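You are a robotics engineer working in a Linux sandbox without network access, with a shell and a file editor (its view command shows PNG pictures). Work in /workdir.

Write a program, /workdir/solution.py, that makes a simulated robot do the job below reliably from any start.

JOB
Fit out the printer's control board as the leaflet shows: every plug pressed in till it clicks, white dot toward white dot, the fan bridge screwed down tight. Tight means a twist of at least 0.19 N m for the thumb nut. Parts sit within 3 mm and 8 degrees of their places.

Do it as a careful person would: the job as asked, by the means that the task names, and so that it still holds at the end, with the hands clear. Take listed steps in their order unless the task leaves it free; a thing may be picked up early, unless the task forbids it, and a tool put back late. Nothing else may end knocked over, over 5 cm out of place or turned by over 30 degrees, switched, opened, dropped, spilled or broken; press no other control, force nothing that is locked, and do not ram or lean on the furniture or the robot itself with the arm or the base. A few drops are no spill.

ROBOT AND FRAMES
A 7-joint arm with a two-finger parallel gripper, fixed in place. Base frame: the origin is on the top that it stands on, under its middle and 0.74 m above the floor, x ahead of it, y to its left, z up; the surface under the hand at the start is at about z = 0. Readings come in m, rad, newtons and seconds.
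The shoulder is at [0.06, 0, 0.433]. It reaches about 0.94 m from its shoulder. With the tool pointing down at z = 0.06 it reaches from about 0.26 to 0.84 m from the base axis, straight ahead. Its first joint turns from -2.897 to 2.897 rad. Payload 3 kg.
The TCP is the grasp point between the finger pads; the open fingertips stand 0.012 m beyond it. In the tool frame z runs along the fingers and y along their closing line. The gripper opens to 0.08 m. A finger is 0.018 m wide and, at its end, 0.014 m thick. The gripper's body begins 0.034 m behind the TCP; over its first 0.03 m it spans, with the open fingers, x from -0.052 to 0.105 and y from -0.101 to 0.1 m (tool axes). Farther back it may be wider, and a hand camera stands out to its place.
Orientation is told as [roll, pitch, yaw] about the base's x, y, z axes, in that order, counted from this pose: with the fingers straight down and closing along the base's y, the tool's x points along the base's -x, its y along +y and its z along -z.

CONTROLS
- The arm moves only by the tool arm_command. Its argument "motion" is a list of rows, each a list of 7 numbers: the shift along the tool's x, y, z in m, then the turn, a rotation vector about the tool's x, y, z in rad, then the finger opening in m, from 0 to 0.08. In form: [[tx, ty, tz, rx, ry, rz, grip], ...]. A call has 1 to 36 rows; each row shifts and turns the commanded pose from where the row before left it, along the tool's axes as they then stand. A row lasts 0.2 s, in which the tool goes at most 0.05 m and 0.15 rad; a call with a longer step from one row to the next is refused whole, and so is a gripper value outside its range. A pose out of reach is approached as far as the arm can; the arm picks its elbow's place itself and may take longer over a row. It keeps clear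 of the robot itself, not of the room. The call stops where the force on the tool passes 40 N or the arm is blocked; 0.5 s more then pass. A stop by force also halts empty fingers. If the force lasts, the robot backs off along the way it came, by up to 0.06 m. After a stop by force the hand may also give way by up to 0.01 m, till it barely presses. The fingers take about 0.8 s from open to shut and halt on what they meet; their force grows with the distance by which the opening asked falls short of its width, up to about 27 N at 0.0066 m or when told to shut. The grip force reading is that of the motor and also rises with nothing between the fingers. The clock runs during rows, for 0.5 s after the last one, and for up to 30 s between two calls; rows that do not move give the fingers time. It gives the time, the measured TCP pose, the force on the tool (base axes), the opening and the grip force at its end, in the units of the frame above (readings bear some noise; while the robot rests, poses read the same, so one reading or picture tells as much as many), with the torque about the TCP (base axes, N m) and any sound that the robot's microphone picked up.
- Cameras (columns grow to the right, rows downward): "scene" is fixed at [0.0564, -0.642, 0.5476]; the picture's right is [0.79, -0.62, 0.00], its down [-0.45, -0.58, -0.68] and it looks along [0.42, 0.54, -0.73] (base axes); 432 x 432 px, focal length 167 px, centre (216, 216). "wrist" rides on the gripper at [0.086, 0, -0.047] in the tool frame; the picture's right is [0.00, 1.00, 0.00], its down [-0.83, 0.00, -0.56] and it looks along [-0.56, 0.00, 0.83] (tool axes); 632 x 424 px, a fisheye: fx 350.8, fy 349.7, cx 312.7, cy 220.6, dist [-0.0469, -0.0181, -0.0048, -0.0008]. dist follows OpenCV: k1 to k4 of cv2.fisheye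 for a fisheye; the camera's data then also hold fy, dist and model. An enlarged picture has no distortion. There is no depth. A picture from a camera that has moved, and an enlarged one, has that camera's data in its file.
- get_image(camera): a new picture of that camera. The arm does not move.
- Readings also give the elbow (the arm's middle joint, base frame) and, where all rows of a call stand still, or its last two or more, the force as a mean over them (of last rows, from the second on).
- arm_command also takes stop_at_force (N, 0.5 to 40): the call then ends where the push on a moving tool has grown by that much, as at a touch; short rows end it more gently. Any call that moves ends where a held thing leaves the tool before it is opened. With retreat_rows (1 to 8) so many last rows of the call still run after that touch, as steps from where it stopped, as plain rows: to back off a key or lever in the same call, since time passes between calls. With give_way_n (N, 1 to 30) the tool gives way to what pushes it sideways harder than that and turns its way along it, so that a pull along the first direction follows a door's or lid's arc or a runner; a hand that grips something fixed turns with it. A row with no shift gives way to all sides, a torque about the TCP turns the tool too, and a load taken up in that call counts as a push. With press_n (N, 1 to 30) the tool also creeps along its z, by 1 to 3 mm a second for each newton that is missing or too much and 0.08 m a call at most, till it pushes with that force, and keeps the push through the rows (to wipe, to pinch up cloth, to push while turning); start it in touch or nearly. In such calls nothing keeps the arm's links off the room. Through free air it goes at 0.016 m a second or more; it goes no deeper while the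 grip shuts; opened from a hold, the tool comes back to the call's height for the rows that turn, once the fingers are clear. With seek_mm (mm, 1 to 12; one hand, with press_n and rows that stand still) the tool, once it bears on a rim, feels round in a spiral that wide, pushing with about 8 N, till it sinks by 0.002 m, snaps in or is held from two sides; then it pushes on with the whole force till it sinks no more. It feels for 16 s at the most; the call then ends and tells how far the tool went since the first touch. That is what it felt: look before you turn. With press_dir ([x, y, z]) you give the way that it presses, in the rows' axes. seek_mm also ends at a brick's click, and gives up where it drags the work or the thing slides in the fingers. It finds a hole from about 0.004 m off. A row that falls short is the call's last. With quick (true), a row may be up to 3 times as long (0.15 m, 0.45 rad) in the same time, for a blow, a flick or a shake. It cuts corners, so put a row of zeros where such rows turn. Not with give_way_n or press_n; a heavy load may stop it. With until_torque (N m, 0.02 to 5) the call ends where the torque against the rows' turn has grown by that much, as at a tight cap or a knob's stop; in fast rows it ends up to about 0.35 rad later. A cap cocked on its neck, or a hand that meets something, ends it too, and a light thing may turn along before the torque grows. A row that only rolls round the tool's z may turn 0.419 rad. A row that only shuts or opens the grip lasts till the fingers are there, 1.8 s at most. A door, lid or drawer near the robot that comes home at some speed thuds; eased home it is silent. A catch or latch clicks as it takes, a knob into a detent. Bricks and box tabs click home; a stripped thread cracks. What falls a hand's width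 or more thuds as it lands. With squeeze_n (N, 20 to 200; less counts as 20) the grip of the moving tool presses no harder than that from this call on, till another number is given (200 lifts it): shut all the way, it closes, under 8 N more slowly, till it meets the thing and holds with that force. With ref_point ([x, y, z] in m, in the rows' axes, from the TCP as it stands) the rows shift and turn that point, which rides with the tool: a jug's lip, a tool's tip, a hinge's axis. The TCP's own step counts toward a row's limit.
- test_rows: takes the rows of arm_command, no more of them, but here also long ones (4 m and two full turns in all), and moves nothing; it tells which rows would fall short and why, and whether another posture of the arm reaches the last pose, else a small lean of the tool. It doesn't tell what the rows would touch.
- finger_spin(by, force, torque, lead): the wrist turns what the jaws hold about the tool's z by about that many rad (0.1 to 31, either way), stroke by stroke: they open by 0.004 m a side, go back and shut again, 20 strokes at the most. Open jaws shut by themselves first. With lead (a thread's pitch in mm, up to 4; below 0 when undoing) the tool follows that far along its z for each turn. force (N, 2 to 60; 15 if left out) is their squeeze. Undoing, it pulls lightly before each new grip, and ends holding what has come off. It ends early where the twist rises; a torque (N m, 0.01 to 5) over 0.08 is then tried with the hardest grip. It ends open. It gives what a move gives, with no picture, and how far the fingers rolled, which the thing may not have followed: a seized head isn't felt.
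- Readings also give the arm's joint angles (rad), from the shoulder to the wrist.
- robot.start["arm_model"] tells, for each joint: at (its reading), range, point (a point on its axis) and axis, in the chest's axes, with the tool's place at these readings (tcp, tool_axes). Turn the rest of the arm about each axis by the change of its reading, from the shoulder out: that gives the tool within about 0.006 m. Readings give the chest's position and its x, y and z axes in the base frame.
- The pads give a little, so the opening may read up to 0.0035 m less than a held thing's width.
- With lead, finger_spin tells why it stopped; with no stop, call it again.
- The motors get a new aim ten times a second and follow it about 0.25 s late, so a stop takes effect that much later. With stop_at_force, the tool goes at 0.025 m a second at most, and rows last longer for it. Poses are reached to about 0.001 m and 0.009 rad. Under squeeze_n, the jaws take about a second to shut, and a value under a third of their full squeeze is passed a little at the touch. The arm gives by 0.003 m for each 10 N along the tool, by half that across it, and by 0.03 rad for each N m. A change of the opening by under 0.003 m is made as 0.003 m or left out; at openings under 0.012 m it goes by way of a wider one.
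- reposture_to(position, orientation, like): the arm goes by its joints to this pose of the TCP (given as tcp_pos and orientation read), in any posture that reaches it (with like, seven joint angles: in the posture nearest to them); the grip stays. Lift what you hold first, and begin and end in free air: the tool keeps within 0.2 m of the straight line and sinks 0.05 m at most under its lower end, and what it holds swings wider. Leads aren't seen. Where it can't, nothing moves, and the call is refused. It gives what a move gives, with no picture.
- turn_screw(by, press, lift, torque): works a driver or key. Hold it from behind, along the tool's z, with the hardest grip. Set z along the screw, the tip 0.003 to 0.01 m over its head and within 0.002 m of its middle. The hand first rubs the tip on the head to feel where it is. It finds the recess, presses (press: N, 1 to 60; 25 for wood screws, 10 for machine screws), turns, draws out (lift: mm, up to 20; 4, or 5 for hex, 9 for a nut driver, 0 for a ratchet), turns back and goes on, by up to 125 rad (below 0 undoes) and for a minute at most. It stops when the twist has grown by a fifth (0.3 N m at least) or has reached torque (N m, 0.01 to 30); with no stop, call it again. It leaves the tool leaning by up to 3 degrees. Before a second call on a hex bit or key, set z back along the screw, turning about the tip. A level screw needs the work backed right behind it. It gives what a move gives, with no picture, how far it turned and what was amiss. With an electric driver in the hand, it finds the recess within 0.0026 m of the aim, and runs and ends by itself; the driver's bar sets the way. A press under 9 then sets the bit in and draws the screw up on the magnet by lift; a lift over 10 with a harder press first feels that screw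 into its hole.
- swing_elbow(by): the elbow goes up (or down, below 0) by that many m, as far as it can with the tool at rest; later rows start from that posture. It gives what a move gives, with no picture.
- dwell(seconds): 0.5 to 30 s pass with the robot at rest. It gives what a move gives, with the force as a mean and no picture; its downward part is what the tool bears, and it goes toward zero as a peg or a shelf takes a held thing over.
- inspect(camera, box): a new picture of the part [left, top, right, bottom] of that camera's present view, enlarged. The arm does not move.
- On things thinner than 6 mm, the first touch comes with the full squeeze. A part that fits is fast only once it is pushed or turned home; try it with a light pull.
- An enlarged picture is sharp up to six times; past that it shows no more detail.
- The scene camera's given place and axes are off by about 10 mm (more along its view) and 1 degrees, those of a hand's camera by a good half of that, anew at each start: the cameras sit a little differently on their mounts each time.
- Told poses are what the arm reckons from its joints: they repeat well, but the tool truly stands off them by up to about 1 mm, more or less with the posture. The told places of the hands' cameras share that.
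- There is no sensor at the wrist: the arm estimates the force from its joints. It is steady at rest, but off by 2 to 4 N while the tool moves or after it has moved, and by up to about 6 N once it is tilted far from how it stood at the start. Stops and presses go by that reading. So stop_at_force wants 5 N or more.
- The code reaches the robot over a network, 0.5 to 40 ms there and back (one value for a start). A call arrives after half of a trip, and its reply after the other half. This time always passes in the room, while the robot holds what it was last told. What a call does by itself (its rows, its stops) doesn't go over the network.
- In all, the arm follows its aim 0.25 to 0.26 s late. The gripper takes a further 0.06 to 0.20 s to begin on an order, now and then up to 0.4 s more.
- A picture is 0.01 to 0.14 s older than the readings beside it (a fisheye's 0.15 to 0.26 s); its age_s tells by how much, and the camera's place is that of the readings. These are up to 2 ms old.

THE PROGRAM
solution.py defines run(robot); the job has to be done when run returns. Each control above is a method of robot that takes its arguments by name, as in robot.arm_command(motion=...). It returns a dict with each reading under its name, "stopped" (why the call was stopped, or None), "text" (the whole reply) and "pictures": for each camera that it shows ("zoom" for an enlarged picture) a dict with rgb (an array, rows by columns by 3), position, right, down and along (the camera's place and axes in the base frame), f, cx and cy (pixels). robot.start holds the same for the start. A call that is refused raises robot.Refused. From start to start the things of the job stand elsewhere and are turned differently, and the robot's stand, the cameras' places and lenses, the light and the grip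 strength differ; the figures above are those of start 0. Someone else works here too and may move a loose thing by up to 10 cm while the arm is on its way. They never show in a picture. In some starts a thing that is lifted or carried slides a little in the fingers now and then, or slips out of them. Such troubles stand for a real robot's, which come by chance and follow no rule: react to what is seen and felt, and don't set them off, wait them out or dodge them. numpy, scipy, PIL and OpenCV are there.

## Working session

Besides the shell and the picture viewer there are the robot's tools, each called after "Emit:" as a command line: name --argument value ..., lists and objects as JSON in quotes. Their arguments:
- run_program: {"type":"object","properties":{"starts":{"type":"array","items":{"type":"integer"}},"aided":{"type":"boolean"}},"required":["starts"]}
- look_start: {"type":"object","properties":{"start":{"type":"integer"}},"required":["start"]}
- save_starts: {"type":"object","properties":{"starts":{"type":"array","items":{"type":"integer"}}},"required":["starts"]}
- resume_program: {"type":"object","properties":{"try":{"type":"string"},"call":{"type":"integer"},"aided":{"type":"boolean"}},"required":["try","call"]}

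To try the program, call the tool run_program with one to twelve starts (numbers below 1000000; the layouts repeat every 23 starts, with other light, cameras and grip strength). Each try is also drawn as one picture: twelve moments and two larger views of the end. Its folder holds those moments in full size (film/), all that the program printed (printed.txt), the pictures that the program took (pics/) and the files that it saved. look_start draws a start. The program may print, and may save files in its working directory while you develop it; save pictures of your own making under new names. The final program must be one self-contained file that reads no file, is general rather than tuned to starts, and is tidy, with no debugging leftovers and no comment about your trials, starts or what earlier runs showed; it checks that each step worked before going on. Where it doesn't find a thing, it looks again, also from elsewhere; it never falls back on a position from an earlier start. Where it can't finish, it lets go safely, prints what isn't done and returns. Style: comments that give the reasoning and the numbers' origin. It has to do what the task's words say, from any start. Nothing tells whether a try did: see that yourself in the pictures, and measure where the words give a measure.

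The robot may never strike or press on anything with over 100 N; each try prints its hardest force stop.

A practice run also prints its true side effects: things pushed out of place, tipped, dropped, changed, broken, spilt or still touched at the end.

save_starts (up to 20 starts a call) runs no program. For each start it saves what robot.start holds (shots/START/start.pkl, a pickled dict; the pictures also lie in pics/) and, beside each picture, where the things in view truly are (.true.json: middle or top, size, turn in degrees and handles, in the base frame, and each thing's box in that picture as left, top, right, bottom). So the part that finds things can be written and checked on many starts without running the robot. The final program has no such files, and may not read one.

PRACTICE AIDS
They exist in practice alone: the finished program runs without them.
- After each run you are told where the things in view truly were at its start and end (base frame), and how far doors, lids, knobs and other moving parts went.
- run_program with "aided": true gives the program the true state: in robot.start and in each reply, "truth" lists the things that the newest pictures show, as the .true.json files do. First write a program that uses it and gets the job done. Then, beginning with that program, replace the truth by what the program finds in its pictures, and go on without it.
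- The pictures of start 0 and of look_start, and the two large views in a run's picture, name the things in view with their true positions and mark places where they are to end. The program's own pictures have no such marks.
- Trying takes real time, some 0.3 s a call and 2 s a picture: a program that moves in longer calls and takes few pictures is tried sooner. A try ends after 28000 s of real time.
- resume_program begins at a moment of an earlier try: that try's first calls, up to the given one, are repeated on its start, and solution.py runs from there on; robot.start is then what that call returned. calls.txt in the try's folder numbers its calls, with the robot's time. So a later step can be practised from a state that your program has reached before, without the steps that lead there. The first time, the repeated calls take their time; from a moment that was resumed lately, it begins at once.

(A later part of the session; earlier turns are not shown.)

```bash
cd /workdir; cat src/p8_bench.py
```

```text
# ----------------------------------------------------------------------------------------------
# What is known about the bench, and looking for it
# ----------------------------------------------------------------------------------------------

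UNSEEN_ROOM = np.array([box((-2000, -2000, 0), (2000, 2000, 275))])    # nothing tops the leaflet
STAND_SHAPE = Shape([("black", block(450, 356, 72, 103, -75, 46)), ("black", block(400, 280, 0, 72, -100, 45)),
                     ("white", block(230, 170, 103, 440, 25))], 500)
# Places in the board's frame that are well clear of the table's edge and of the wall.
WORK_AREA = np.array([(x, y, -BOARD_TOP) for x in range(-440, 441, 20) for y in range(-320, 161, 20)])
LOOKOUTS = ((0, -10), (0, -230), (-280, -200), (-280, 60), (280, 60), (280, -200), (0, 120))
UPRIGHT = np.diag([0, 0, 1e3, 1e8, 1e8, 0])     # a fit's weight that keeps a thing flat on the table


class Part:
    def __init__(self, kind, T, rating=1.0):
        self.kind, self.T, self.rating, self.fitted = kind, T, rating, False
        self.moves = 0      # how often it has been set on the table

    @property
    def middle(self):
        return apply(self.T, self.kind.shape.middle)

    @property
    def boxes(self):
        return placed(self.kind.boxes, self.T)


def ball(centre, radius):
    return centre + radius * sphere(20)


def surroundings(kind, T, margin):
    """Points round a part, that far from it."""
    corners = list(itertools.product(*zip(kind.shape.low, kind.shape.high)))
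    return np.vstack([ball(corner, margin) for corner in apply(T, corners)])


def hidden_share(points, eye, screens):
    return np.any([shape.hides(apply(inverse(T), points), apply(inverse(T), eye)) for shape, T in screens], axis=0).mean()


def straight_down(along):
    """A liking for cameras that look straight down, the picture's long side in this direction."""
    return lambda camera: 30 * (1 + camera[2, 2]) - 3 * abs(camera[:3, 0] @ along)


class Bench:
    def __init__(self, arm):
        self.arm = arm
        self.board = self.leaflet = None
        self.holders = []           # (shape, boxes, pose)
        self.parts = []
        self.board_looks = []       # (told camera pose, points on the board, the same as that camera saw them)
        self.tcp_looks = []         # the TCP as the camera saw it
        self.bare = np.zeros(len(WORK_AREA))    # how much bare table has been seen round each place
        self.failed_grips = []      # tool poses
        arm.obstacles = self.obstacles

    def fixtures(self):
        """Boxes of all that is not a part."""
        if self.leaflet is None:
            return np.vstack([UNSEEN_ROOM, STAND])
        return np.vstack([TABLE, STAND, placed(np.vstack([BOARD_BOXES, WALL]), self.board),
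                          placed(LEAFLET_BOXES, self.leaflet), *[placed(boxes, T) for _, boxes, T in self.holders]])

    def obstacles(self, but=()):
        return np.vstack([self.fixtures(), *[part.boxes for part in self.parts if part not in but]])

    def screens(self):
        return [(STAND_SHAPE, np.eye(4))] + ([] if self.leaflet is None else [(LEAFLET, self.leaflet)])

    def picture(self, points=None):
        view = self.arm.picture(points)
        return self.annotated(view) if self.leaflet is not None else view

    def annotated(self, view):
        """Tell a view what hides parts, and where the bench has a part's colour."""
        view.screens = view.screens[:1] + self.screens()
        pcb, white = view.shadow(PCB, self.board, 2), view.shadow(PLATE, self.board, 2)
        for shape, _, T in self.holders:
            white |= view.shadow(shape, T, 2)
        green = view.smooth[..., 1]
        if pcb.any():       # the green plugs are brighter than the circuit board, but not than their sockets
            view.backdrop["green"] = pcb & (green < 1.4 * np.median(green[pcb])) | view.shadow(TERMINALS, self.board, 2)
        view.backdrop["white"] = white
        return view

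    def look_at(self, point, distance, dislike=lambda camera: 0.0):
        """Bring the wrist camera to where it has a free sight of the point from that far."""
        arm, obstacles, options = self.arm, self.obstacles(), []
        body, ring = arm.body(), point + stack((circle(15, sides=4), 0))
        for yaw, pitch, roll in itertools.product(range(0, 360, 20), (34, 17, 0, -15), (0, -25, 25)):
            R = about(Z, yaw) @ about(X, roll) @ about(Y, pitch) @ FINGERS_DOWN
            T = pose(R, point - R @ apply(CAMERA, distance * Z))
            if gap(placed(body, T), obstacles) >= 25:
                posture, cost = arm.best_posture(T, obstacles)
                if posture is not None:
                    cost += 12 * hidden_share(ring, apply(T, CAMERA[:3, 3]), self.screens()) + abs(roll) / 80
                    options.append((cost + dislike(T @ CAMERA), T, posture))
        for _, T, posture in sorted(options, key=lambda option: option[0])[:6]:
            path = arm.route(arm.joints, posture)
            if path:
                with contextlib.suppress(Mishap):
                    return arm.follow(path, T)
        raise NoWay("there is no place to look from")

    def neighbours(self, part):
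        return [(other.kind.shape, other.T) for other in self.parts if other is not part]

    def hidden(self, part, T, tool):
        """How much of a part at the pose T other things hide from the camera, with the hand at `tool`."""
        points = apply(T, part.kind.shape.points[::len(part.kind.shape.points) // 30])
        return hidden_share(points, apply(tool, CAMERA[:3, 3]), self.screens() + self.neighbours(part))

    def look_closely(self, part):
        self.look_at(part.middle, 170, lambda camera: 12 * self.hidden(part, part.T, camera @ inverse(CAMERA)))

    def match_board(self, guesses, doubt):
        """Fit the board, which is within `doubt` mm of one of the guesses, in a new picture: (pose or None, picture)."""
        view = self.picture(apply(guesses[0], rim(236, 156, 0, 2)))
        view.screens += [(part.kind.shape, guesses[0] @ inverse(self.board) @ part.T) for part in self.parts if part.fitted]
        guesses = [slide(BOARD, slide(BOARD, T, view, doubt, doubt), view, 3) for T in guesses]
        T, score = max((fit(BOARD, T, [view], (2, 1.5, 1, 0.7, 0.5, 0.4, 0.3, 0.2, 0.2)) for T in guesses),
                       key=lambda result: result[1])
        DEBUG("board", view, _board=T, score=score, step=step_between(guesses[0], T)[:3])
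        return T if score > 0.33 else None, view

    def measure_board(self, guesses, doubt):
        """Add a look at the board to those that fix the camera's mount; False if it doesn't show."""
        T, view = self.match_board(guesses, doubt)
        if T is None:
            return False
        points = BOARD.points[shown_edges(BOARD, T, view)]
        points = points[np.linspace(0, len(points) - 1, 16).astype(int)]
        self.board_looks.append((view.told, points, apply(inverse(view.T) @ T, points)))
        self.board = T
        self.solve_mount()
        return True

    def check_board(self):
        """Look for the board anew, in case it has been moved; gives a wide picture of it."""
        self.look_at(self.board[:3, 3], 330, straight_down(self.board[:3, 0]))
        wide = self.picture()
        T = level(sight_board([wide], self.board[:3, 3], 130)[0], BOARD_TOP)
        T = T if T[:3, 0] @ self.board[:3, 0] > 0 else T @ pose(about(Z, 180))
        T = self.match_board([T, self.board], 8)[0]
        if T is not None and (norm(step_between(self.board, T)[:2]) > 1.5 or apart(level(T), self.board)[1] > 0.7):
            for part in self.parts:
                part.T = level(T, BOARD_TOP) @ inverse(self.board) @ part.T if part.fitted else part.T
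            self.board = level(T, BOARD_TOP)
        return self.annotated(wide)

    def measure_pads(self):
        """See where the fingers stand from the camera; unlike the board, this is free of the arm's errors."""
        pads, tool = pad_shape(self.arm.grip), self.arm.pose
        view = self.arm.picture(apply(tool, 1.15 * pads.corners))
        view.screens = []
        T, score = fit(pads, slide(pads, tool, view, 3, 3), [view], FINE, (tool, np.diag([0, 0, 0, 1e4, 1e6, 1e4])))
        DEBUG("pads", view, score=score, off=(inverse(tool) @ T)[:3, 3])
        if score > 0.4 and apart(T, tool)[0] < 3:
            self.tcp_looks.append(apply(inverse(view.T), T[:3, 3]))
            self.solve_mount()

    def solve_mount(self):
        """The camera's mount and the board's pose that best agree with all looks at the board and the pads."""
        flat = level(self.board, BOARD_TOP)

        def unpack(z):
            return pose(turn(z[3:6] / 1000), z[:3]), nudged(flat, np.r_[z[6:9], 0, 0, z[9] / 1000])

        def misfit(z):
            mount, board = unpack(z)
            # Far pictures count for less. The last terms hold the mount and the board's height
            # to what is known of them beforehand.
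            errors = [(apply(told @ mount, seen) - apply(board, points)).ravel() * 200 / norm(seen.mean(0))
                      for told, points, seen in self.board_looks]
            errors += [apply(CAMERA @ mount, tcp) * 15 for tcp in self.tcp_looks]
            return np.concatenate([*errors, z[:3] / 4, z[3:6] / 8, z[8:9] * 3])

        result = least_squares(misfit, np.ones(10), diff_step=1e-3)
        DEBUG("mount", x=result.x, rms=np.sqrt((result.fun ** 2).mean()))
        self.arm.mount, self.board = unpack(result.x)

    def first_sights(self):
        """Wide pictures that may show the board: those of the start, then others with the hand turned round."""
        yield [View(picture) for picture in self.arm.robot.start["pictures"].values()]
        ahead = self.arm.aim
        for a in (-70, -140, 70, 140):
            self.arm.line(ahead @ pose(about(Z, a)))
            yield [self.picture()]

    def find_board(self):
        """Find the board roughly, then exactly from straight above; gives the wide picture from there."""
        for views in self.first_sights():
            rough = [sight_board([view], np.array([300, 0]), np.array([500, 700]))[::-1] for view in views]
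            for T in [T for score, T in best_first(rough) if score > 0.4]:
                with contextlib.suppress(Mishap):
                    self.look_at(T[:3, 3], 440, straight_down(T[:3, 0]))
                    view = self.picture()
                    T, score = sight_board([view], T[:3, 3], 250)
                    T = level(T, BOARD_TOP)
                    if score > 0.4 and self.measure_board([T, T @ pose(about(Z, 180))], 21):
                        view.remount(self.arm.mount)
                        return view
        raise Mishap("the board is nowhere to be seen")

    def calibrate(self):
        """See the board from different sides, as the camera sits a little askew on its mount."""
        for x in (0, -40, 40, 0):
            def sameness(camera):
                return -min(apart(camera, told)[1] + 1.5 * angle_between(camera[:3, 2], told[:3, 2])
                            for told, _, _ in self.board_looks) / 30
            self.look_at(apply(self.board, (x, 0, 0)), 200, sameness)
            self.measure_board([self.board], 24 if len(self.board_looks) < 3 else 8)
        self.measure_pads()

    def floor_at(self, points):
        """Height of the table, tray or board under each point."""
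        slabs = [(self.board, (129, 87), 4), (self.board, (110, 70), BOARD_TOP)]
        slabs += [(T, (94, 64), 6) for _, _, T in self.holders]
        return np.max([z * (abs(apply(inverse(T), points)[..., :2]) < half).all(-1) for T, half, z in slabs], axis=0)

    def settled(self, kind, T, eye, most):
        """T moved along the line of sight, which a picture tells least about, till the part rests on something.

        On the bare table the height is sure; elsewhere the part is lowered by at most so much.
        """
        floors = self.floor_at(apply(T, 1.2 * kind.shape.corners))
        if np.ptp(floors) == 0 and T[2, 2] > 0.997:
            T = level(T, T[2, 3])
        sight = unit(apply(T, kind.shape.middle) - eye)
        shifts = np.arange(-12, most + 3 * (floors.max() == 0), 0.2)[:, None] * sight
        points = apply(T, kind.shape.points) + shifts[:, None]
        misfit = abs((points[..., 2] - self.floor_at(points)).min(1)) + 0.3 * norm(shifts, axis=1)
        return shifted(T, shifts[misfit.argmin()])

    def note_bare_table(self, view):
        """Remember the places that a wide picture shows to be bare table."""
        spots = apply(self.board, WORK_AREA)[:, None] + stack((circle(36, sides=12), 0), (circle(18, sides=6), 0))
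        self.bare = np.maximum(self.bare, (view.votes(spots, "table") > 0).mean(1))

    def bare_spots(self, part, toward, least):
        """Free places in easy reach, at least that far from a part: first those that are on its way."""
        spots, things = apply(self.board, WORK_AREA) * [1, 1, 0], self.obstacles(but=[part])[len(TABLE):]
        away, reach = norm(spots - part.middle, axis=1), norm((spots - SHOULDER)[:, :2], axis=1)
        costs = away + norm(spots - toward, axis=1) + 600 * (1 - self.bare) + 4 * np.maximum(abs(reach - 510) - 110, 0)
        costs[(away < least) | (abs(reach - 510) > 200)] = math.inf
        while np.isfinite(costs).any():
            spot = spots[costs.argmin()]
            costs[costs.argmin()] = math.inf
            # Room for the fingers all round it, and for the hand's body above.
            if gap(np.array([box(spot, spot + 60 * Z, 42), box(spot + (-80, -80, 65), spot + (80, 80, 150))]), things, 1) > 0:
                costs[norm(spots - spot, axis=1) < 35] = math.inf
                yield spot

    def blobs(self, view):
        """Patches of the parts' colours in a wide picture that no known thing explains: (colour, place, mm2)."""
        trays, free = view.backdrop["white"], view.open.copy()
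        for part in self.parts:
            free &= ~view.shadow(part.kind.shape, part.T, 3)
        ground = (view.masks["table"] | trays).astype(np.float32)
        # Things on the floor or on a shelf aren't surrounded by the table.
        on_table = cv2.blur(ground * free, (61, 61)) > 0.4 * cv2.blur(free.astype(np.float32), (61, 61))
        masks, found = dict(view.masks), []
        for colour, bench, least in (("green", view.backdrop.get("green", trays), 3),
                                     ("white", trays & ~view.shadow(PCB, self.board), 4),
                                     ("black", view.shadow(PLATE, self.board, 4), 4)):
            masks[colour] = cv2.morphologyEx((masks[colour] & ~bench).astype(np.uint8), cv2.MORPH_OPEN, np.ones((least, least)))
        for colour in [*dict.fromkeys(kind.main for kind in KINDS), "black"]:
            mask = cv2.morphologyEx(masks[colour].astype(np.uint8), cv2.MORPH_CLOSE, np.ones((3, 3)))
            _, _, stats, centres = cv2.connectedComponentsWithStats(mask * free)
            for pixels, centre in zip(stats[1:, cv2.CC_STAT_AREA], centres[1:]):
                point = view.on_level(centre, 12)
                point = view.on_level(centre, 9 + self.floor_at(point))
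                distance = norm(point - view.eye)
                area = pixels * (distance / view.f[0]) ** 2
                least, most = (110, 900) if colour in ("white", "black") else (30, 9000)
                if (pixels > 8 and least < area < most and distance < 1.6 * view.eye[2] and norm(point[:2]) < 1050
                        and on_table[int(centre[1]), int(centre[0])]):
                    found.append((colour, point, area))
        return found

    def loose(self, kind=None):
        return [part for part in self.parts if not part.fitted and kind in (None, part.kind)]

    def missing(self, kind):
        return sum(part.kind is kind for part in self.parts) < sum(step[0] is kind for step in STEPS)

    def scan(self, wide, wanted=None):
        """Bring the list of loose parts up to date from a wide picture, with a close-up of each new patch.

        With a kind `wanted`, any patch at all is tried for that kind.
        """
        self.note_bare_table(wide)
        for part in self.loose():
            place = wide.shadow(part.kind.shape, part.T, 1)
            if wide.shows(ball(part.middle, part.kind.radius), 20).all() and wide.open[place].all():
                if wide.masks["table"][place].mean() > 0.8:
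                    print("gone", part.kind.name, part.middle)  # DEBUG
                    self.parts.remove(part)
        DEBUG("scan", wide, blobs=[f"{c} {p[:2].round()} {a:.0f}" for c, p, a in self.blobs(wide)])
        known = list(self.parts)
        self.examine_pockets(wide)
        for colour, point, area in sorted(self.blobs(wide), key=lambda blob: not wanted or blob[0] != wanted.main):
            if any(gap(part.boxes, box(point, point)[None]) < 8 for part in self.parts if part not in known):
                continue
            if wanted and self.missing(wanted) and self.floor_at(point) < BOARD_TOP and wanted is not BRIDGE:
                self.examine({colour, wanted.main}, point)
            elif colour == "orange" and area > 800 and self.examine_bridge(wide, point):
                continue
            elif colour != "black" and (colour != "white" or self.missing(SPACER)):
                self.examine({colour}, point)

    def identify(self, colours, view, point):
        """The best match among the small parts of these colours: (rating, pose, kind)."""
        return best_first((*recognise(kind, view, point, self.floor_at(point)), kind)
                          for kind in KINDS if kind.main in colours and kind is not BRIDGE)[0]

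    def add(self, part):
        """List a part, unless a surer one takes up its place; gives whether it was listed."""
        rivals = [other for other in self.parts if gap(part.boxes, other.boxes) < -4]
        if any(other.fitted or other.rating > part.rating for other in rivals):
            return False
        self.parts = [other for other in self.parts if other not in rivals] + [part]
        return True

    def examine(self, colours, point):
        view = self.picture(ball(point, 36))
        rating, T, kind = self.identify(colours, view, point)
        DEBUG("examine", view, kind, T, ratings=[rating])
        if rating > (1.15 if self.floor_at(point) == BOARD_TOP else 0.95):      # the board is full of edges
            self.add(Part(kind, plain_pose(kind, self.settled(kind, T, view.eye, 12)), rating))

    def look_over(self, place, distance, along, wanted=None):
        """Scan the table round a place in the board's frame, if the camera can get there."""
        with contextlib.suppress(Mishap):
            self.look_at(apply(self.board, (*place, 0)), distance, straight_down(self.board[:3, :3] @ along))
            self.scan(self.picture(), wanted)

    def search(self, kind):
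        """Look over the table from one place after another till a loose part of this kind is known."""
        for distance, along in ((330, Y), (230, X)):
            for place in LOOKOUTS:
                if self.loose(kind):
                    return
                self.look_over(place, distance, along, kind)
            if not self.loose(kind):    # it may have been taken for another part of its colour
                self.parts = [part for part in self.parts if part.fitted or part.kind.main != kind.main]

    def examine_pockets(self, wide):
        """The two tall plugs show little from above, so their pockets in the tray are tried directly."""
        tray = self.holders[-1][2]
        for kind, place in ((RADIO, (70, 35, 6)), (STICK, (46, -35, 6))):
            middle = apply(tray, place) + 20 * Z
            if len(self.holders) < 2 or not self.missing(kind) or not wide.shows(ball(middle, 20), 20).all():
                continue
            view = self.picture(ball(middle, 36))
            guesses = [slide(kind.shape, tray @ pose(about(Z, a), place), view, 4) for a in (0, 180)]
            rating, T = best_first(rated_fit(kind, T, view, FINE, (20, 2000)) for T in guesses)[0]
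            DEBUG("pocket", view, kind, T, ratings=[rating])
            if rating > 0.8:
                self.add(Part(kind, T, 2))

    def refit(self, part):
        """Measure a part anew from near by; False if it isn't there."""
        kind = part.kind
        view = self.picture(surroundings(kind, part.T, 18))
        view.screens += self.neighbours(part)
        rating, T = rated_fit(kind, slide(kind.shape, part.T, view, 6), view, COARSE + FINE)
        rating, T = right_way_round(kind, rating, T, view)
        first = rating  # DEBUG
        if (rating < 1.35 or mark_seen(kind, T, view) < 0) and kind is not BRIDGE:
            rating, T, kind = best_first([(rating + 0.02, T, kind), self.identify({kind.main}, view, part.middle)])[0]
        DEBUG("refit", view, kind, T, ratings=[first, rating], dot=mark_seen(kind, T, view), change=step_between(part.T, T) * [1, 1, 1, 57, 57, 57], settle=(self.settled(kind, T, view.eye, 4) - T)[2, 3])
        self.parts.remove(part)
        same = kind is part.kind
        part.kind, part.rating, part.T = kind, rating + 1, plain_pose(kind, self.settled(kind, T, view.eye, 1.5))
        return rating > 0.95 and self.add(part) and same

    def examine_bridge(self, wide, point):
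        z = self.floor_at(point)
        ends = np.vstack([rim(34, 38, z + 4, 3) + x * X for x in (-90, 90)])
        tests = [(ends, "orange", 1), (rim(120, 32, z + 14), "black", 0.5), (rim(230, 54, z + 4), "orange", -0.5)]
        T = shifted(place_flat([wide], tests, (*(point[:2] - 110), 0), (*(point[:2] + 110), 180))[0], z * Z)
        view = self.picture(apply(T, rim(250, 70, 0, 2)))
        rating, T = rated_fit(BRIDGE, slide(BRIDGE.shape, T, view, 6), view, (3, 2, 2) + COARSE + FINE[:3])
        DEBUG("bridge", view, BRIDGE, T, ratings=[rating])
        return rating > 1.1 and self.add(Part(BRIDGE, T, rating))

    def survey(self):
        self.arm.grip = WIDE
        self.arm.shift(max(0, 390 - self.arm.pose[2, 3]) * Z, 45)      # the hand may start just over the leaflet
        views = [self.find_board()]
        self.leaflet = sight_leaflet(views, self.board)[0]
        self.calibrate()
        views[0].remount(self.arm.mount)
        for side, (shape, boxes) in ((-1, DRIVER_HOLDER), (1, PLUG_HOLDER)):
            self.look_at(apply(self.board, (side * 210, -60, 0)), 440, straight_down(self.board[:3, 1]))
            views.append(self.arm.picture())
            self.leaflet = sight_leaflet(views, self.board)[0]
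            wide = copy.copy(views[-1])
            wide.open = wide.open & ~np.any([wide.shadow(*screen, 3) for screen in self.screens()], axis=0)
            T, score = sight_holder([views[0], wide], self.board, side)
            view = self.picture(apply(T, rim(200, 140, 0, 2)))
            T2, s2 = fit(shape, T, [view], (2, 1.5, 1, 0.7, 0.5, 0.4), (T, UPRIGHT))
            print("holder", score, s2, step_between(T, T2))  # DEBUG
            self.holders.append((shape, boxes, T2))
            self.scan(self.annotated(wide))
        for place in LOOKOUTS:      # a part that isn't known could be knocked
            if any(map(self.missing, KINDS)):
                self.look_over(place, 330, X)
```

```bash
cd /workdir; cat src/p9_plan.py
```

```text
# ----------------------------------------------------------------------------------------------
# Choosing how to take a part and where to put it.
#
# Most plugs lie on their side. Near the table the hand can lean by some 47 degrees one way and
# 37 the other, which is nearly a quarter turn: enough to stand a plug on the table, from where it
# is taken again from above. A fuse can't stand, so it goes straight into its socket, leaning.
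# A part that lies awkwardly is first laid down in the open, or just shifted there with any grip.
# ----------------------------------------------------------------------------------------------

CLOSINGS = (about(Z, 90) @ FINGERS_DOWN, FINGERS_DOWN, about(X, 90) @ FINGERS_DOWN)     # along the part's x, y, z
FLIPS = (np.eye(3), about(Z, 180))
FIT, STAND_UP, LAY, SHIFT = "fit", "stand", "lay", "shift"
CLEAR = 1.0         # the least planned gap: about the accuracy of the arm


@functools.cache
def profile(kind, axis):
    """The part as seen along a closing axis: points 0.8 mm apart, and where its two sides lie at each."""
    steps, R = np.arange(-26, 26.1, 0.8), CLOSINGS[axis]
    points = np.array([(u, 0, w) for u in steps for w in steps]) @ R.T + kind.shape.middle
    enter, leave = kind.shape.crossings(points, np.tile(R[:, 1], (len(points), 1)))
    hit = leave > enter
    keep = hit.any(1)
    return points[keep], np.where(hit, enter, np.inf).min(1)[keep], np.where(hit, leave, -np.inf).max(1)[keep]


@functools.cache
def grips(kind, axis, tilt):
    """Where fingers from this direction hold a part: the TCP in its frame, the width, the pads' area in touch."""
    points, near, far = profile(kind, axis)
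    R = CLOSINGS[axis] @ about(Y, tilt)
    x, _, z = ((points - kind.shape.middle) @ R).T.astype(np.float32)
    places = np.array([(u, 0, z.min() - TIP + depth) for u in np.arange(-15, 15.1, 1.5) for depth in range(2, 22)], np.float32)
    ahead = z - places[:, 2:]
    inside = np.minimum(FINGER_HALF - abs(x - places[:, :1]), TIP - ahead)
    # The jaws stop on the widest thing that they might meet, and hold where both of them touch.
    low = np.where(inside > -2, near, np.inf).min(1, keepdims=True)
    high = np.where(inside > -2, far, -np.inf).max(1, keepdims=True)
    area = 0.64 * ((inside > 0.5) & (ahead > -4.7) & (near < low + 0.25) & (far > high - 0.25)).sum(1)
    good = (area > 6) & ((high - low)[:, 0] > 4)        # a thinner hold can't be told from empty jaws
    places, low, high = places[good], low[good], high[good]
    return kind.shape.middle + (places + (low + high) / 2 * Y) @ R.T, (high - low)[:, 0].astype(float), area[good]


def leaning(kind, up, fingers_along, lean):
    """The part on the level z = 0 with its side `up` on top, tipped by `lean` degrees to right the hand."""
    R = swing(up, Z)
    R = about(unit(np.cross(R @ fingers_along, -Z)), lean) @ R
    return pose(R, -(kind.shape.corners @ R[2]).min() * Z)


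class Move:
    """A way to take a part (`grasp`, the tool in its frame) and to let it go (`rest`, as leaning() gives it)."""

    def __init__(self, purpose, up, taken, grasp, width, lean, cost):
        self.purpose, self.up, self.grasp, self.width, self.lean, self.cost = purpose, up, grasp, width, lean, cost
        self.tool = taken @ grasp
        self.opening = self.posture = self.goal = self.goal_posture = None


class Planner:
    """Plans the next move of a part toward the pose `slot`, or with `aside` out of the way.

    `alone` plans as if no other loose part were there. `slack` lets the fingertips come that much
    nearer to what the part lies on, or touch it.
    """

    def __init__(self, bench, part, slot, aside=False, alone=False, slack=0.0):
        self.bench, self.arm, self.part, self.kind = bench, bench.arm, part, part.kind
        self.slot, self.aside, self.slack = slot, aside, slack
        self.may_shift = aside or not part.moves or slack > 0   # once in the open, a part gains little by another place
        self.obstacles = bench.obstacles(but=bench.loose() if alone else [part])

    def square_grips(self):
        """Grips on two opposite faces: (the part's pose, the tool's axes and places in it, widths, costs)."""
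        kind, T = self.kind, self.part.T
        poses = [T @ pose(about(Z, a)) for a in range(0, 180, 15)] if kind.round and abs(T[2, 2]) > 0.9 else [T]
        axes = (1,) if kind.round or kind is BRIDGE else range(3)
        for T, axis, tilt, flip in itertools.product(poses, axes, range(0, 360, 3), FLIPS):
            R = CLOSINGS[axis] @ about(Y, tilt) @ flip
            tool_up = T[2, :3] @ R
            if tool_up[2] < -0.45 and abs(tool_up[1]) < 0.5:
                places, widths, areas = grips(kind, axis, tilt)
                # A firm hold is wanted, about the middle of the pads and no deeper than it need be.
                beside, _, ahead = ((kind.shape.middle - places) @ R).T
                yield T, R, places, widths, 60 / areas + 0.02 * abs(beside) - 0.02 * ahead

    def rough_grips(self):
        """Level grips round the part's middle at any angle to its faces, like square_grips()."""
        shape, T = self.kind.shape, self.part.T
        grid = np.array([(u, 0, w) for u in range(-8, 9, 2) for w in range(-18, 3, 2)], float)
        step = 6 if self.slack else 12
        for yaw, pitch in itertools.product(range(0, 360, step), range(-48, 49, step)):
            R = T[:3, :3].T @ about(Z, yaw) @ about(Y, pitch) @ FINGERS_DOWN
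            _, across, along = ((shape.corners - shape.middle) @ R).T
            offsets = grid[grid[:, 2] + TIP > min(along.min() + 8, 0)]      # the tips reach the middle, or 8 mm deep
            places = shape.middle + (offsets + (across.min() + across.max()) / 2 * Y) @ R.T
            costs = 0.3 * np.ptp(across) + 0.03 * offsets[:, 0] ** 2 + 0.03 * (offsets[:, 2] + 3) ** 2
            if np.ptp(across) < 60:
                yield T, R, places, np.full(len(places), np.ptp(across)), costs

    def leans(self, purpose, up, limit, R, places, width):
        """For each finger place, the least lean at which the part can be set down with the hand clear."""
        ground = -self.slot[2, 3] if purpose is FIT else 0
        spare = 5.3 if purpose is FIT and self.kind is NUT else CLEAR     # so that turning fingers pass over the fans
        needed = np.full(len(places), np.inf)
        for lean in range(limit, -1, -1):
            rest = leaning(self.kind, up, R[:, 2], lean)
            height, tool_up = apply(rest, places)[:, 2], rest[2, :3] @ R
            needed[(height + lowest(HAND, tool_up) > ground + 2 * CLEAR)
                   & (height + lowest(fingers(width), tool_up) > spare)] = lean
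        return needed

    def purposes(self, R, square):
        """What a grip from this direction may serve for: (purpose, side on top, most lean, cost)."""
        kind, slant, on_top = self.kind, angle_between(R[:, 2], -Z), self.part.T[2, :3]
        upright = on_top[2] > 0.9
        if square and not self.aside and (slant < 7 or (slant < 55 and not kind.lean)):
            yield FIT, Z, 0 if slant < 7 else 14, 0.25 * min(slant, 6) + 0.02 * slant
        if square and slant < 75 and (self.may_shift if upright else kind.lean):
            yield STAND_UP, Z, kind.lean, 5 + 0.01 * slant + 5 * (not kind.lean)
        if not square and self.may_shift:
            yield SHIFT, on_top, 14, 11 + 4 * self.part.moves
        for up in () if upright or kind is BRIDGE or abs(R[0, 1]) > 0.12 else (X, -X):
            if angle_between(R[:, 2], -up) < 75 and (on_top @ up < 0.9 or square and self.may_shift):
                yield LAY, up, 24, 10 + 0.02 * angle_between(R[:, 2], -up) + 4 * self.part.moves

    def candidates(self):
        """Lists of moves, one for each direction and purpose, that keep the hand above the ground."""
        uses = [(grip, self.purposes(grip[1], True)) for grip in self.square_grips()]
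        uses += [(grip, self.purposes(grip[1], False)) for grip in self.rough_grips()]
        for (T, R, places, widths, costs), purposes in uses:
            tcps = apply(T, places)
            tips = tcps[:, None] + stack((outline(2 * FINGER_HALF, widths.max(initial=0) + 30), TIP)) @ (T[:3, :3] @ R).T
            free = (tips[..., 2] - self.bench.floor_at(tips)).min(1) > max(CLEAR - self.slack, 0)
            free &= tcps[:, 2] + lowest(HAND, T[2, :3] @ R) > CLEAR
            if free.any():
                failures = sum(norm(tool[:3, 3] - self.part.middle) < 25 and apart(tool, T @ pose(R))[1] < 20
                               for tool in self.bench.failed_grips)
                for purpose, up, limit, cost in purposes:
                    yield costs[free] + cost + 3 * failures ** 2, (purpose, up, limit, T, R, places[free], widths[free])

    def can_take(self, move):
        """Find an opening with which the fingers get down round the part."""
        own = self.part.boxes
        for h in (0, 30, 60):       # the robot's plate and the leaflet overhang the table
            if gap(placed(HAND, shifted(move.tool, h * Z)), np.vstack([self.obstacles, own]), CLEAR) < CLEAR:
                return False
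        tool = shifted(move.tool, self.slack * Z)
        for margin, cost in ((8, 0), (5, 0.3), (3, 1)):
            move.opening = min(move.width + 2 * margin, 80)
            if gap(placed(fingers(move.opening, move.width), tool), self.obstacles, CLEAR) >= CLEAR:
                way = np.vstack([placed(fingers(move.opening), shifted(tool, h * Z)) for h in (0, 7, 15, 25, 45, 68)])
                if gap(way, np.vstack([self.obstacles, own]), CLEAR) > 0.5 * CLEAR:
                    move.cost += cost
                    return True
        return False

    def room_at(self, move, goal):
        """The hand's gap to everything when the part is at `goal` and the fingers open to let go."""
        return gap(placed(np.vstack([HAND, fingers(move.width + 6, move.width)]), goal @ move.grasp), self.obstacles, 3)

    def can_fit(self, move, short=0.0):
        """Find the turn and the least lean with which the hand gets the part to its place, or that much short of it."""
        options = []
        for a in self.kind.turns[::3 if self.kind.round else 1]:
            for lean in range(move.lean, 15 if move.grasp[2, 2] > -0.99 else 1, 2):
                goal = self.slot @ pose(about(Z, a)) @ leaning(self.kind, Z, move.grasp[:3, 2], lean)
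                room = self.room_at(move, shifted(goal, short * Z))
                if room >= CLEAR:
                    posture, cost = self.arm.best_posture(goal @ move.grasp, self.obstacles, move.posture, 0.1)
                    cost += 0.4 * (3 - room) + 3 * (lean ** 2 - move.lean ** 2) / 225
                    # Under a leaning hand the camera is so low that fitted parts may hide this one.
                    cost += 10 * max(0, self.bench.hidden(self.part, goal, goal @ move.grasp) - 0.5)
                    options.append((cost, lean, goal, posture))
                    break
        if options:
            cost, move.lean, move.goal, move.goal_posture = min(options, key=lambda option: option[0])
            move.cost += cost
        return move.goal_posture is not None

    def can_set_down(self, move):
        """Find a bare spot near by, and a turn, for setting the part on the table."""
        rest, best = leaning(self.kind, move.up, move.grasp[:3, 2], move.lean), math.inf
        grasps = [move.grasp]
        if move.purpose is LAY:     # it is to be taken next with the hand leaning far over its top end
            grasps.append(pose(about(Z, heading(move.up)) @ about(Y, 42) @ FINGERS_DOWN @ FLIPS[1],
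                               12 * move.up + self.kind.height * Z))
        if move.purpose is STAND_UP:
            grasps += [pose(FINGERS_DOWN @ flip, (self.kind.height - 4) * Z) for flip in FLIPS]
        hand = np.vstack([self.kind.boxes, *[placed(np.vstack([HAND, fingers(move.width + 16)]), grasp) for grasp in grasps]])
        for spot in self.bench.bare_spots(self.part, self.slot[:3, 3], 130 * (self.aside or self.part.moves > 2)):
            for a in range(0, 360, 20):
                goal = pose(about(Z, a), spot) @ rest
                if gap(placed(hand, goal), self.obstacles[len(TABLE):], 10) < 10:
                    continue
                posture, cost = self.arm.best_posture(goal @ move.grasp, self.obstacles, move.posture, 0.15)
                if cost < best and move.purpose is LAY:
                    cost += self.arm.best_posture(goal @ grasps[1], self.obstacles, posture, 0.15)[1]
                if cost < best:
                    best, move.goal, move.goal_posture = cost, goal, posture
            if best < 0.8:
                break
            best -= 0.04        # each farther spot has to be better by that much
        return move.goal is not None

    def first_workable(self, costs, purpose, up, limit, T, R, places, widths):
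        """The cheapest of these finger places that the arm reaches and that collides with nothing."""
        leans = self.leans(purpose, up, limit, R, places, widths.max())
        costs = costs + 3 * (leans / (limit + 1)) ** 2
        strays = abs(norm((apply(T, places) - SHOULDER)[:, :2], axis=1) - 500)      # from the middle of the reach
        for _ in range(32 if self.slack else 16):
            i = costs.argmin()
            if costs[i] == math.inf:
                break
            move = Move(purpose, up, T, pose(R, places[i]), widths[i], int(leans[i]), costs[i])
            costs[norm(places - places[i], axis=1) < 2.5] = math.inf
            if self.can_take(move):
                move.posture, effort = self.arm.best_posture(move.tool, self.obstacles, pull=0.15)
                move.cost += effort
                if move.posture is None:
                    costs[strays > strays[i] - 3] = math.inf
                elif purpose is not FIT or self.can_fit(move):
                    return move
        return None

    def moves(self):
        """Workable moves, the best first."""
        found = []
        for costs, details in sorted(self.candidates(), key=lambda item: item[0].min()) + [(None, None)]:
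            found.sort(key=lambda move: move.cost)
            while found and (costs is None or found[0].cost < costs.min() + 0.5):
                move = found.pop(0)
                if move.purpose is FIT or self.can_set_down(move):
                    yield move
            move = costs is not None and self.first_workable(costs, *details)
            found += [move] if move else []

    def hindrances(self):
        """The loose parts that are in the way of the best moves."""
        found = []
        for move in itertools.islice(self.moves(), 12):
            tools = [move.tool, shifted(move.tool, 20 * Z)] + [move.goal @ move.grasp] * (move.purpose is FIT)
            hand = np.vstack([placed(np.vstack([HAND, fingers(move.opening, move.width)]), tool) for tool in tools])
            found += [part for part in self.bench.loose() if part not in [self.part, *found] and gap(hand, part.boxes) < 2 * CLEAR]
        return found

    def way_out(self, grasp, width):
        """A move that puts the part, held as it is, on the table: upright if it can be, else with the hand straight."""
        for purpose, up, limit in ((STAND_UP, Z, self.kind.lean), (SHIFT, -grasp[:3, 2], 0)):
            lean = self.leans(purpose, up, limit, grasp[:3, :3], grasp[None, :3, 3], width)[0]
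            move = Move(purpose, up, self.part.T, grasp, width, min(lean, limit), 0)
            if (lean <= limit or purpose is SHIFT) and self.can_set_down(move):
                return move
        raise Mishap("there is no room to put the part down")
```

```bash
cd /workdir; sed -n 1,240p src/pa_job.py
```

```text
# ----------------------------------------------------------------------------------------------
# The job
# ----------------------------------------------------------------------------------------------

PUSH = 28           # N; plugs take up to about 25
TIGHT = 0.24        # N m: the 0.19 asked for, and the 0.05 by which the reading wanders in a short roll
NUT_SQUEEZE = 30    # N, with which the pads slip on a nut at about 0.35 N m
STROKE = 72         # degrees that the fingers can turn beside the fans


class Job:
    def __init__(self, robot):
        self.arm = Arm(robot)
        self.bench = Bench(self.arm)
        self.part = None            # the part that is being worked on
        self.in_hand = None         # its pose in the tool frame, while it is held
        self.as_taken = None        # the same, as reckoned from where it lay
        self.done = 0               # steps
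        self.loose_nuts = 0         # that are on their thread but didn't prove tight

    # Taking a part and setting it down

    def hover(self, tool, posture):
        """Bring the hand over a pose, in a posture from which it can go down to it."""
        goal = self.arm.over(tool)
        options = postures(goal)
        if not len(options):
            raise NoWay("that is out of reach")
        self.arm.travel(goal, options[norm(options - posture, axis=1).argmin()])

    def rise(self):
        self.arm.line(self.arm.over(self.arm.aim), 12)

    def planners(self, kind, slot):
        """What may be moved next: strays on the board, then a part of this kind, else what may be in its way."""
        bench = self.bench
        wanted = sorted(bench.loose(kind), key=lambda part: (part is not self.part, norm(part.middle - slot[:3, 3])))
        for part in bench.loose():
            if part is not wanted[0] and bench.floor_at(part.middle) == BOARD_TOP:
                yield Planner(bench, part, slot, aside=True)
        yield from (Planner(bench, part, slot) for part in wanted)

        for part in wanted:
            for other in Planner(bench, part, slot, alone=True).hindrances():
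                yield Planner(bench, other, slot, aside=True)
        yield from (Planner(bench, part, slot, slack=slack) for slack in (1.5, 3) for part in wanted)

    @contextlib.contextmanager
    def trying(self, move):
        """If what is done within fails, grips like this one count for worse from then on."""
        self.bench.failed_grips.append(move.tool)
        yield
        self.bench.failed_grips.pop()

    def approach(self, planner):
        """Bring the open hand over the part and settle on a move from a close-up of it; None if there is none."""
        arm, part = self.arm, planner.part
        for looks in range(4):
            for move in itertools.islice(planner.moves(), 8):
                distance, angle = apart(arm.pose, arm.over(move.tool))
                DEBUG("plan", kind=part.kind, purpose=move.purpose + "*" * planner.aside, cost=move.cost, lean=move.lean, width=move.width, opening=move.opening, tcp=move.grasp[:3, 3], up=move.tool[2, :3], d=[distance, angle])
                if looks and distance < 25 and angle < 20 and abs(arm.joints - move.posture).max() < 0.6:
                    return move
                with contextlib.suppress(NoWay), self.trying(move):
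                    arm.open_wide(arm.over(move.tool))
                    self.hover(move.tool, move.posture)
                    break
            else:
                return None
            hidden = self.bench.hidden(part, part.T, arm.pose) > 0.3
            if looks == 3 or (looks and hidden):
                return move
            self.part = part
            if hidden:
                self.bench.look_closely(part)
            arm.open_wide()
            if not self.bench.refit(part):
                raise Mishap(f"the {part.kind.name} isn't where it was")

    def take(self, move):
        arm, kind = self.arm, self.part.kind
        arm.grip = move.opening
        if arm.line(arm.over(move.tool)) or arm.feel(move.tool) > 2.5:
            DEBUG("down", stopped=arm.reading["stopped"], off=step_between(move.tool, arm.pose)[:3], force=arm.force)
            raise Mishap(f"the hand didn't get down to the {kind.name}")
        arm.set_grip(0)
        DEBUG("grip", off=step_between(move.tool, arm.pose)[:3], width=arm.width, want=move.width, force=arm.force, ff=arm.reading["finger_force"])
        if not (1 if move.purpose is SHIFT else max(1, move.width - 4)) < arm.width < move.width + 2:
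            arm.set_grip(move.opening)
            raise Mishap(f"the fingers missed the {kind.name}")
        self.in_hand = inverse(arm.pose) @ move.tool @ inverse(move.grasp)
        self.in_hand[1, 3] = inverse(move.grasp)[1, 3]      # the jaws centre it
        self.as_taken, arm.load = self.in_hand, placed(kind.boxes, self.in_hand)
        self.rise()

    def see_held(self, also=np.zeros((0, 3))):
        """Measure how the part sits in the fingers, in a picture that also shows these points; None if it can't be made out."""
        arm, kind = self.arm, self.part.kind
        if arm.width < 0.6:
            raise Mishap(f"the {kind.name} is gone from the fingers")
        tool = arm.pose
        view = self.bench.picture(np.vstack([surroundings(kind, tool @ self.in_hand, 8), also]))
        results = []
        for a in (0, -12, 12, -25, 25, -45, 45):    # it may have slid, and turned about the closing line
            guess = slide(kind.shape, tool @ pose(about(Y, a)) @ self.in_hand, view, 8 if a else 3)
            rating, T = rated_fit(kind, guess, view, COARSE + FINE, (0.02, 200))
            results.append((rating - abs(a) / 300, T))
            if rating > (1.0 if kind is SPACER else 1.3):
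                break
        rating, T = best_first(results)[0]
        DEBUG("held", view, kind, T, ratings=[r[0] for r in results], change=step_between(self.in_hand, inverse(tool) @ T) * [1, 1, 1, 57, 57, 57])
        if rating < 0.8:
            return None
        if kind.round:      # its turn about its own axis can't be seen
            T = T @ pose(about(Z, heading((inverse(T) @ tool @ self.in_hand)[:, 0])))
        # One picture tells its distance to about 1.5 mm; if it hasn't slid, where it lay tells that twice as well.
        middle = apply(T, kind.shape.middle)
        sight, change = unit(middle - view.eye), middle - apply(tool @ self.as_taken, kind.shape.middle)
        if norm(np.cross(sight, change)) < 1.8 and abs(sight @ change) < 4.5:
            T = shifted(T, -0.7 * (sight @ change) * sight)
        DEBUG("depth", along=sight @ change, across=norm(np.cross(sight, change)))
        self.in_hand, self.part.T = inverse(tool) @ T, T
        arm.load = placed(kind.boxes, self.in_hand)
        return view

    def carry(self, move):
        """Bring the held part over its goal; on the way it is no obstacle."""
        if self.part in self.bench.parts:
            self.bench.parts.remove(self.part)
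        self.hover(move.goal @ move.grasp, move.goal_posture)

    def set_down(self, move):
        arm, part, kind = self.arm, self.part, self.part.kind
        self.carry(move)
        seen = move.purpose is not SHIFT and self.see_held() is not None
        grasp, hand = inverse(self.in_hand), np.vstack([HAND, fingers(move.width)])
        for lean in range(90):
            goal = leaning(kind, move.up, grasp[:3, 2], lean)
            goal = pose(about(Z, heading(arm.pose[:3, 1]) - heading((goal @ grasp)[:3, 1])), move.goal[:3, 3] * [1, 1, 0]) @ goal
            spare = lowest(placed(hand, goal @ grasp), Z) - 0.5
            if spare > 0:
                break
        arm.line(arm.over(goal @ grasp))
        # A part whose seat in the fingers isn't known goes down till it touches.
        left = arm.feel(shifted(goal @ grasp, (0 if seen else -min(spare, 10)) * Z), 3)
        DEBUG("set", lean=lean, left=left, off=step_between(goal @ grasp, arm.pose)[:3], force=arm.force)
        if seen and left > 8:
            self.bench.bare[norm(apply(self.bench.board, WORK_AREA) - goal[:3, 3], axis=1) < 90] -= 0.5
            raise Mishap(f"something is in the way of the {kind.name}")
        self.let_go(arm.width + 16)
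        part.T = pose(swing(goal[:3, :3] @ move.up, Z) @ goal[:3, :3], goal[:3, 3])
        part.T[2, 3] -= apply(part.T, kind.shape.corners)[:, 2].min()
        part.moves += 1
        self.bench.parts.append(part)

    def let_go(self, opening):
        self.arm.set_grip(min(opening, 80))
        self.arm.load, self.in_hand = np.zeros((0, 16)), None
        self.rise()

    # Fitting a part

    def sight_place(self, view):
        """The board's pose as a picture from beside the held part has it, or None if it doesn't show there."""
        bench = self.bench
        fitted = [part for part in bench.parts if part.fitted]
        if self.part.kind is NUT:       # the bridge hides the board, and stands for it
            shape, T = next((BRIDGE.shape, part.T) for part in fitted if part.kind is BRIDGE)
        else:
            shape, T = BOARD, bench.board
        view.screens += [(part.kind.shape, part.T) for part in fitted + [self.part] if part.kind.shape is not shape]
        seen, score = fit(shape, slide(shape, T, view, 3), [view], FINE, (T, np.diag([1, 1, 3, 1e5, 1e5, 1e5])))
        DEBUG("place", view, self.part.kind, self.part.T, _board=seen @ inverse(T) @ bench.board, score=score, board=step_between(T, seen) * [1, 1, 1, 57, 57, 57])
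        return seen @ inverse(T) @ bench.board if score > 0.36 and apart(seen, T)[0] < 4 else None

    def line_up(self, move, depth):
        """Hold the part squarely over its place, judged from pictures that show both; gives the tool's pose at home."""
        arm, bench = self.arm, self.bench
        place, sighted = inverse(bench.board) @ move.goal, False
        home = move.goal @ inverse(self.in_hand)
        arm.line(arm.over(home))
        for height in (depth + 9, depth + 3):
            # Each correction goes with a step down, as the joints stick in moves of a millimetre.
            if arm.feel(shifted(home, height * Z)) > 3:
                raise Mishap("something is in the way over the board")
            view = self.see_held(ball(move.goal[:3, 3], 36))
            board = None if view is None else self.sight_place(view)
            sighted |= board is not None
            true_home = (bench.board if board is None else board) @ place @ inverse(self.in_hand)
            DEBUG("lineup", off=step_between(arm.pose, shifted(true_home, height * Z)) * [1, 1, 1, 57, 57, 57], lag=step_between(arm.pose, arm.aim) * [1, 1, 1, 57, 57, 57])
            home = nudged(true_home, 0.5 * step_between(arm.pose, arm.aim) * [1, 1, 0, 1, 1, 1])
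        if not sighted and self.part.kind in (SPACER, BRIDGE, NUT):     # no click would tell that these are right
            raise Mishap("the board isn't where it was")
        return home

    def fit_part(self, planner, move, depth):
        arm, part, kind = self.arm, self.part, self.part.kind
        self.carry(move)
        if self.see_held() is None:
            raise Mishap(f"the {kind.name} can't be made out in the fingers")
        distance, angle = apart(move.grasp, inverse(self.in_hand))
        if distance > 3 or angle > 6:
            move.grasp, move.goal_posture = inverse(self.in_hand), None
            if not planner.can_fit(move, depth / 2):
                raise Mishap(f"the {kind.name} has slid in the fingers")
            self.carry(move)
        home = self.line_up(move, depth)
        arm.heard = ""
        left = arm.feel(shifted(home, -2 * Z), 1.5) - 2
        DEBUG("enter", left=left, off=step_between(home, arm.pose)[:3], force=arm.force, heard=arm.heard)
        part.T = level(move.goal, planner.slot[2, 3])
        if kind is NUT:
            self.screw_down()
        elif kind in (SPACER, BRIDGE):
            self.slip_on(home, left)
        else:
            self.plug_in(move, home, depth, left)
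        part.fitted = True
        self.bench.parts.append(part)

    def slip_on(self, home, left):
        """Get a spacer or the bridge all the way down the posts."""
        arm = self.arm
        if left > 2.5:
            arm.press(10, seek_mm=3)
            left = arm.feel(shifted(arm.aim, (home[2, 3] - 2 - arm.aim[2, 3]) * Z), 1.5) - 2
            DEBUG("seek", left=left, off=step_between(home, arm.pose)[:3], force=arm.force)
        if left > 2.5:
            raise Mishap(f"the {self.part.kind.name} didn't go down the post")
        self.let_go(arm.width + 10)

    def find_socket(self, home, depth, left):
        """Tap round with a thin plug that has missed its socket, off whose narrow rim a spiral would slide."""
        arm, shifts = self.arm, [(1.5, 0), (-1.5, 0), (0.7, 1.5), (-0.7, -1.5), (2.5, -1), (-2.5, 1)]
        # In the socket it sticks part way; beside it, it goes down to the board.
        while not arm.clicked and not -SEAT / 2 < left < 2.6 + depth / 2:
            if not shifts:
                raise Mishap(f"the {self.part.kind.name} didn't find its socket")
            there = shifted(home, self.bench.board[:3, :2] @ shifts.pop(0))
            arm.shift((depth + 7 - left) * Z)
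```

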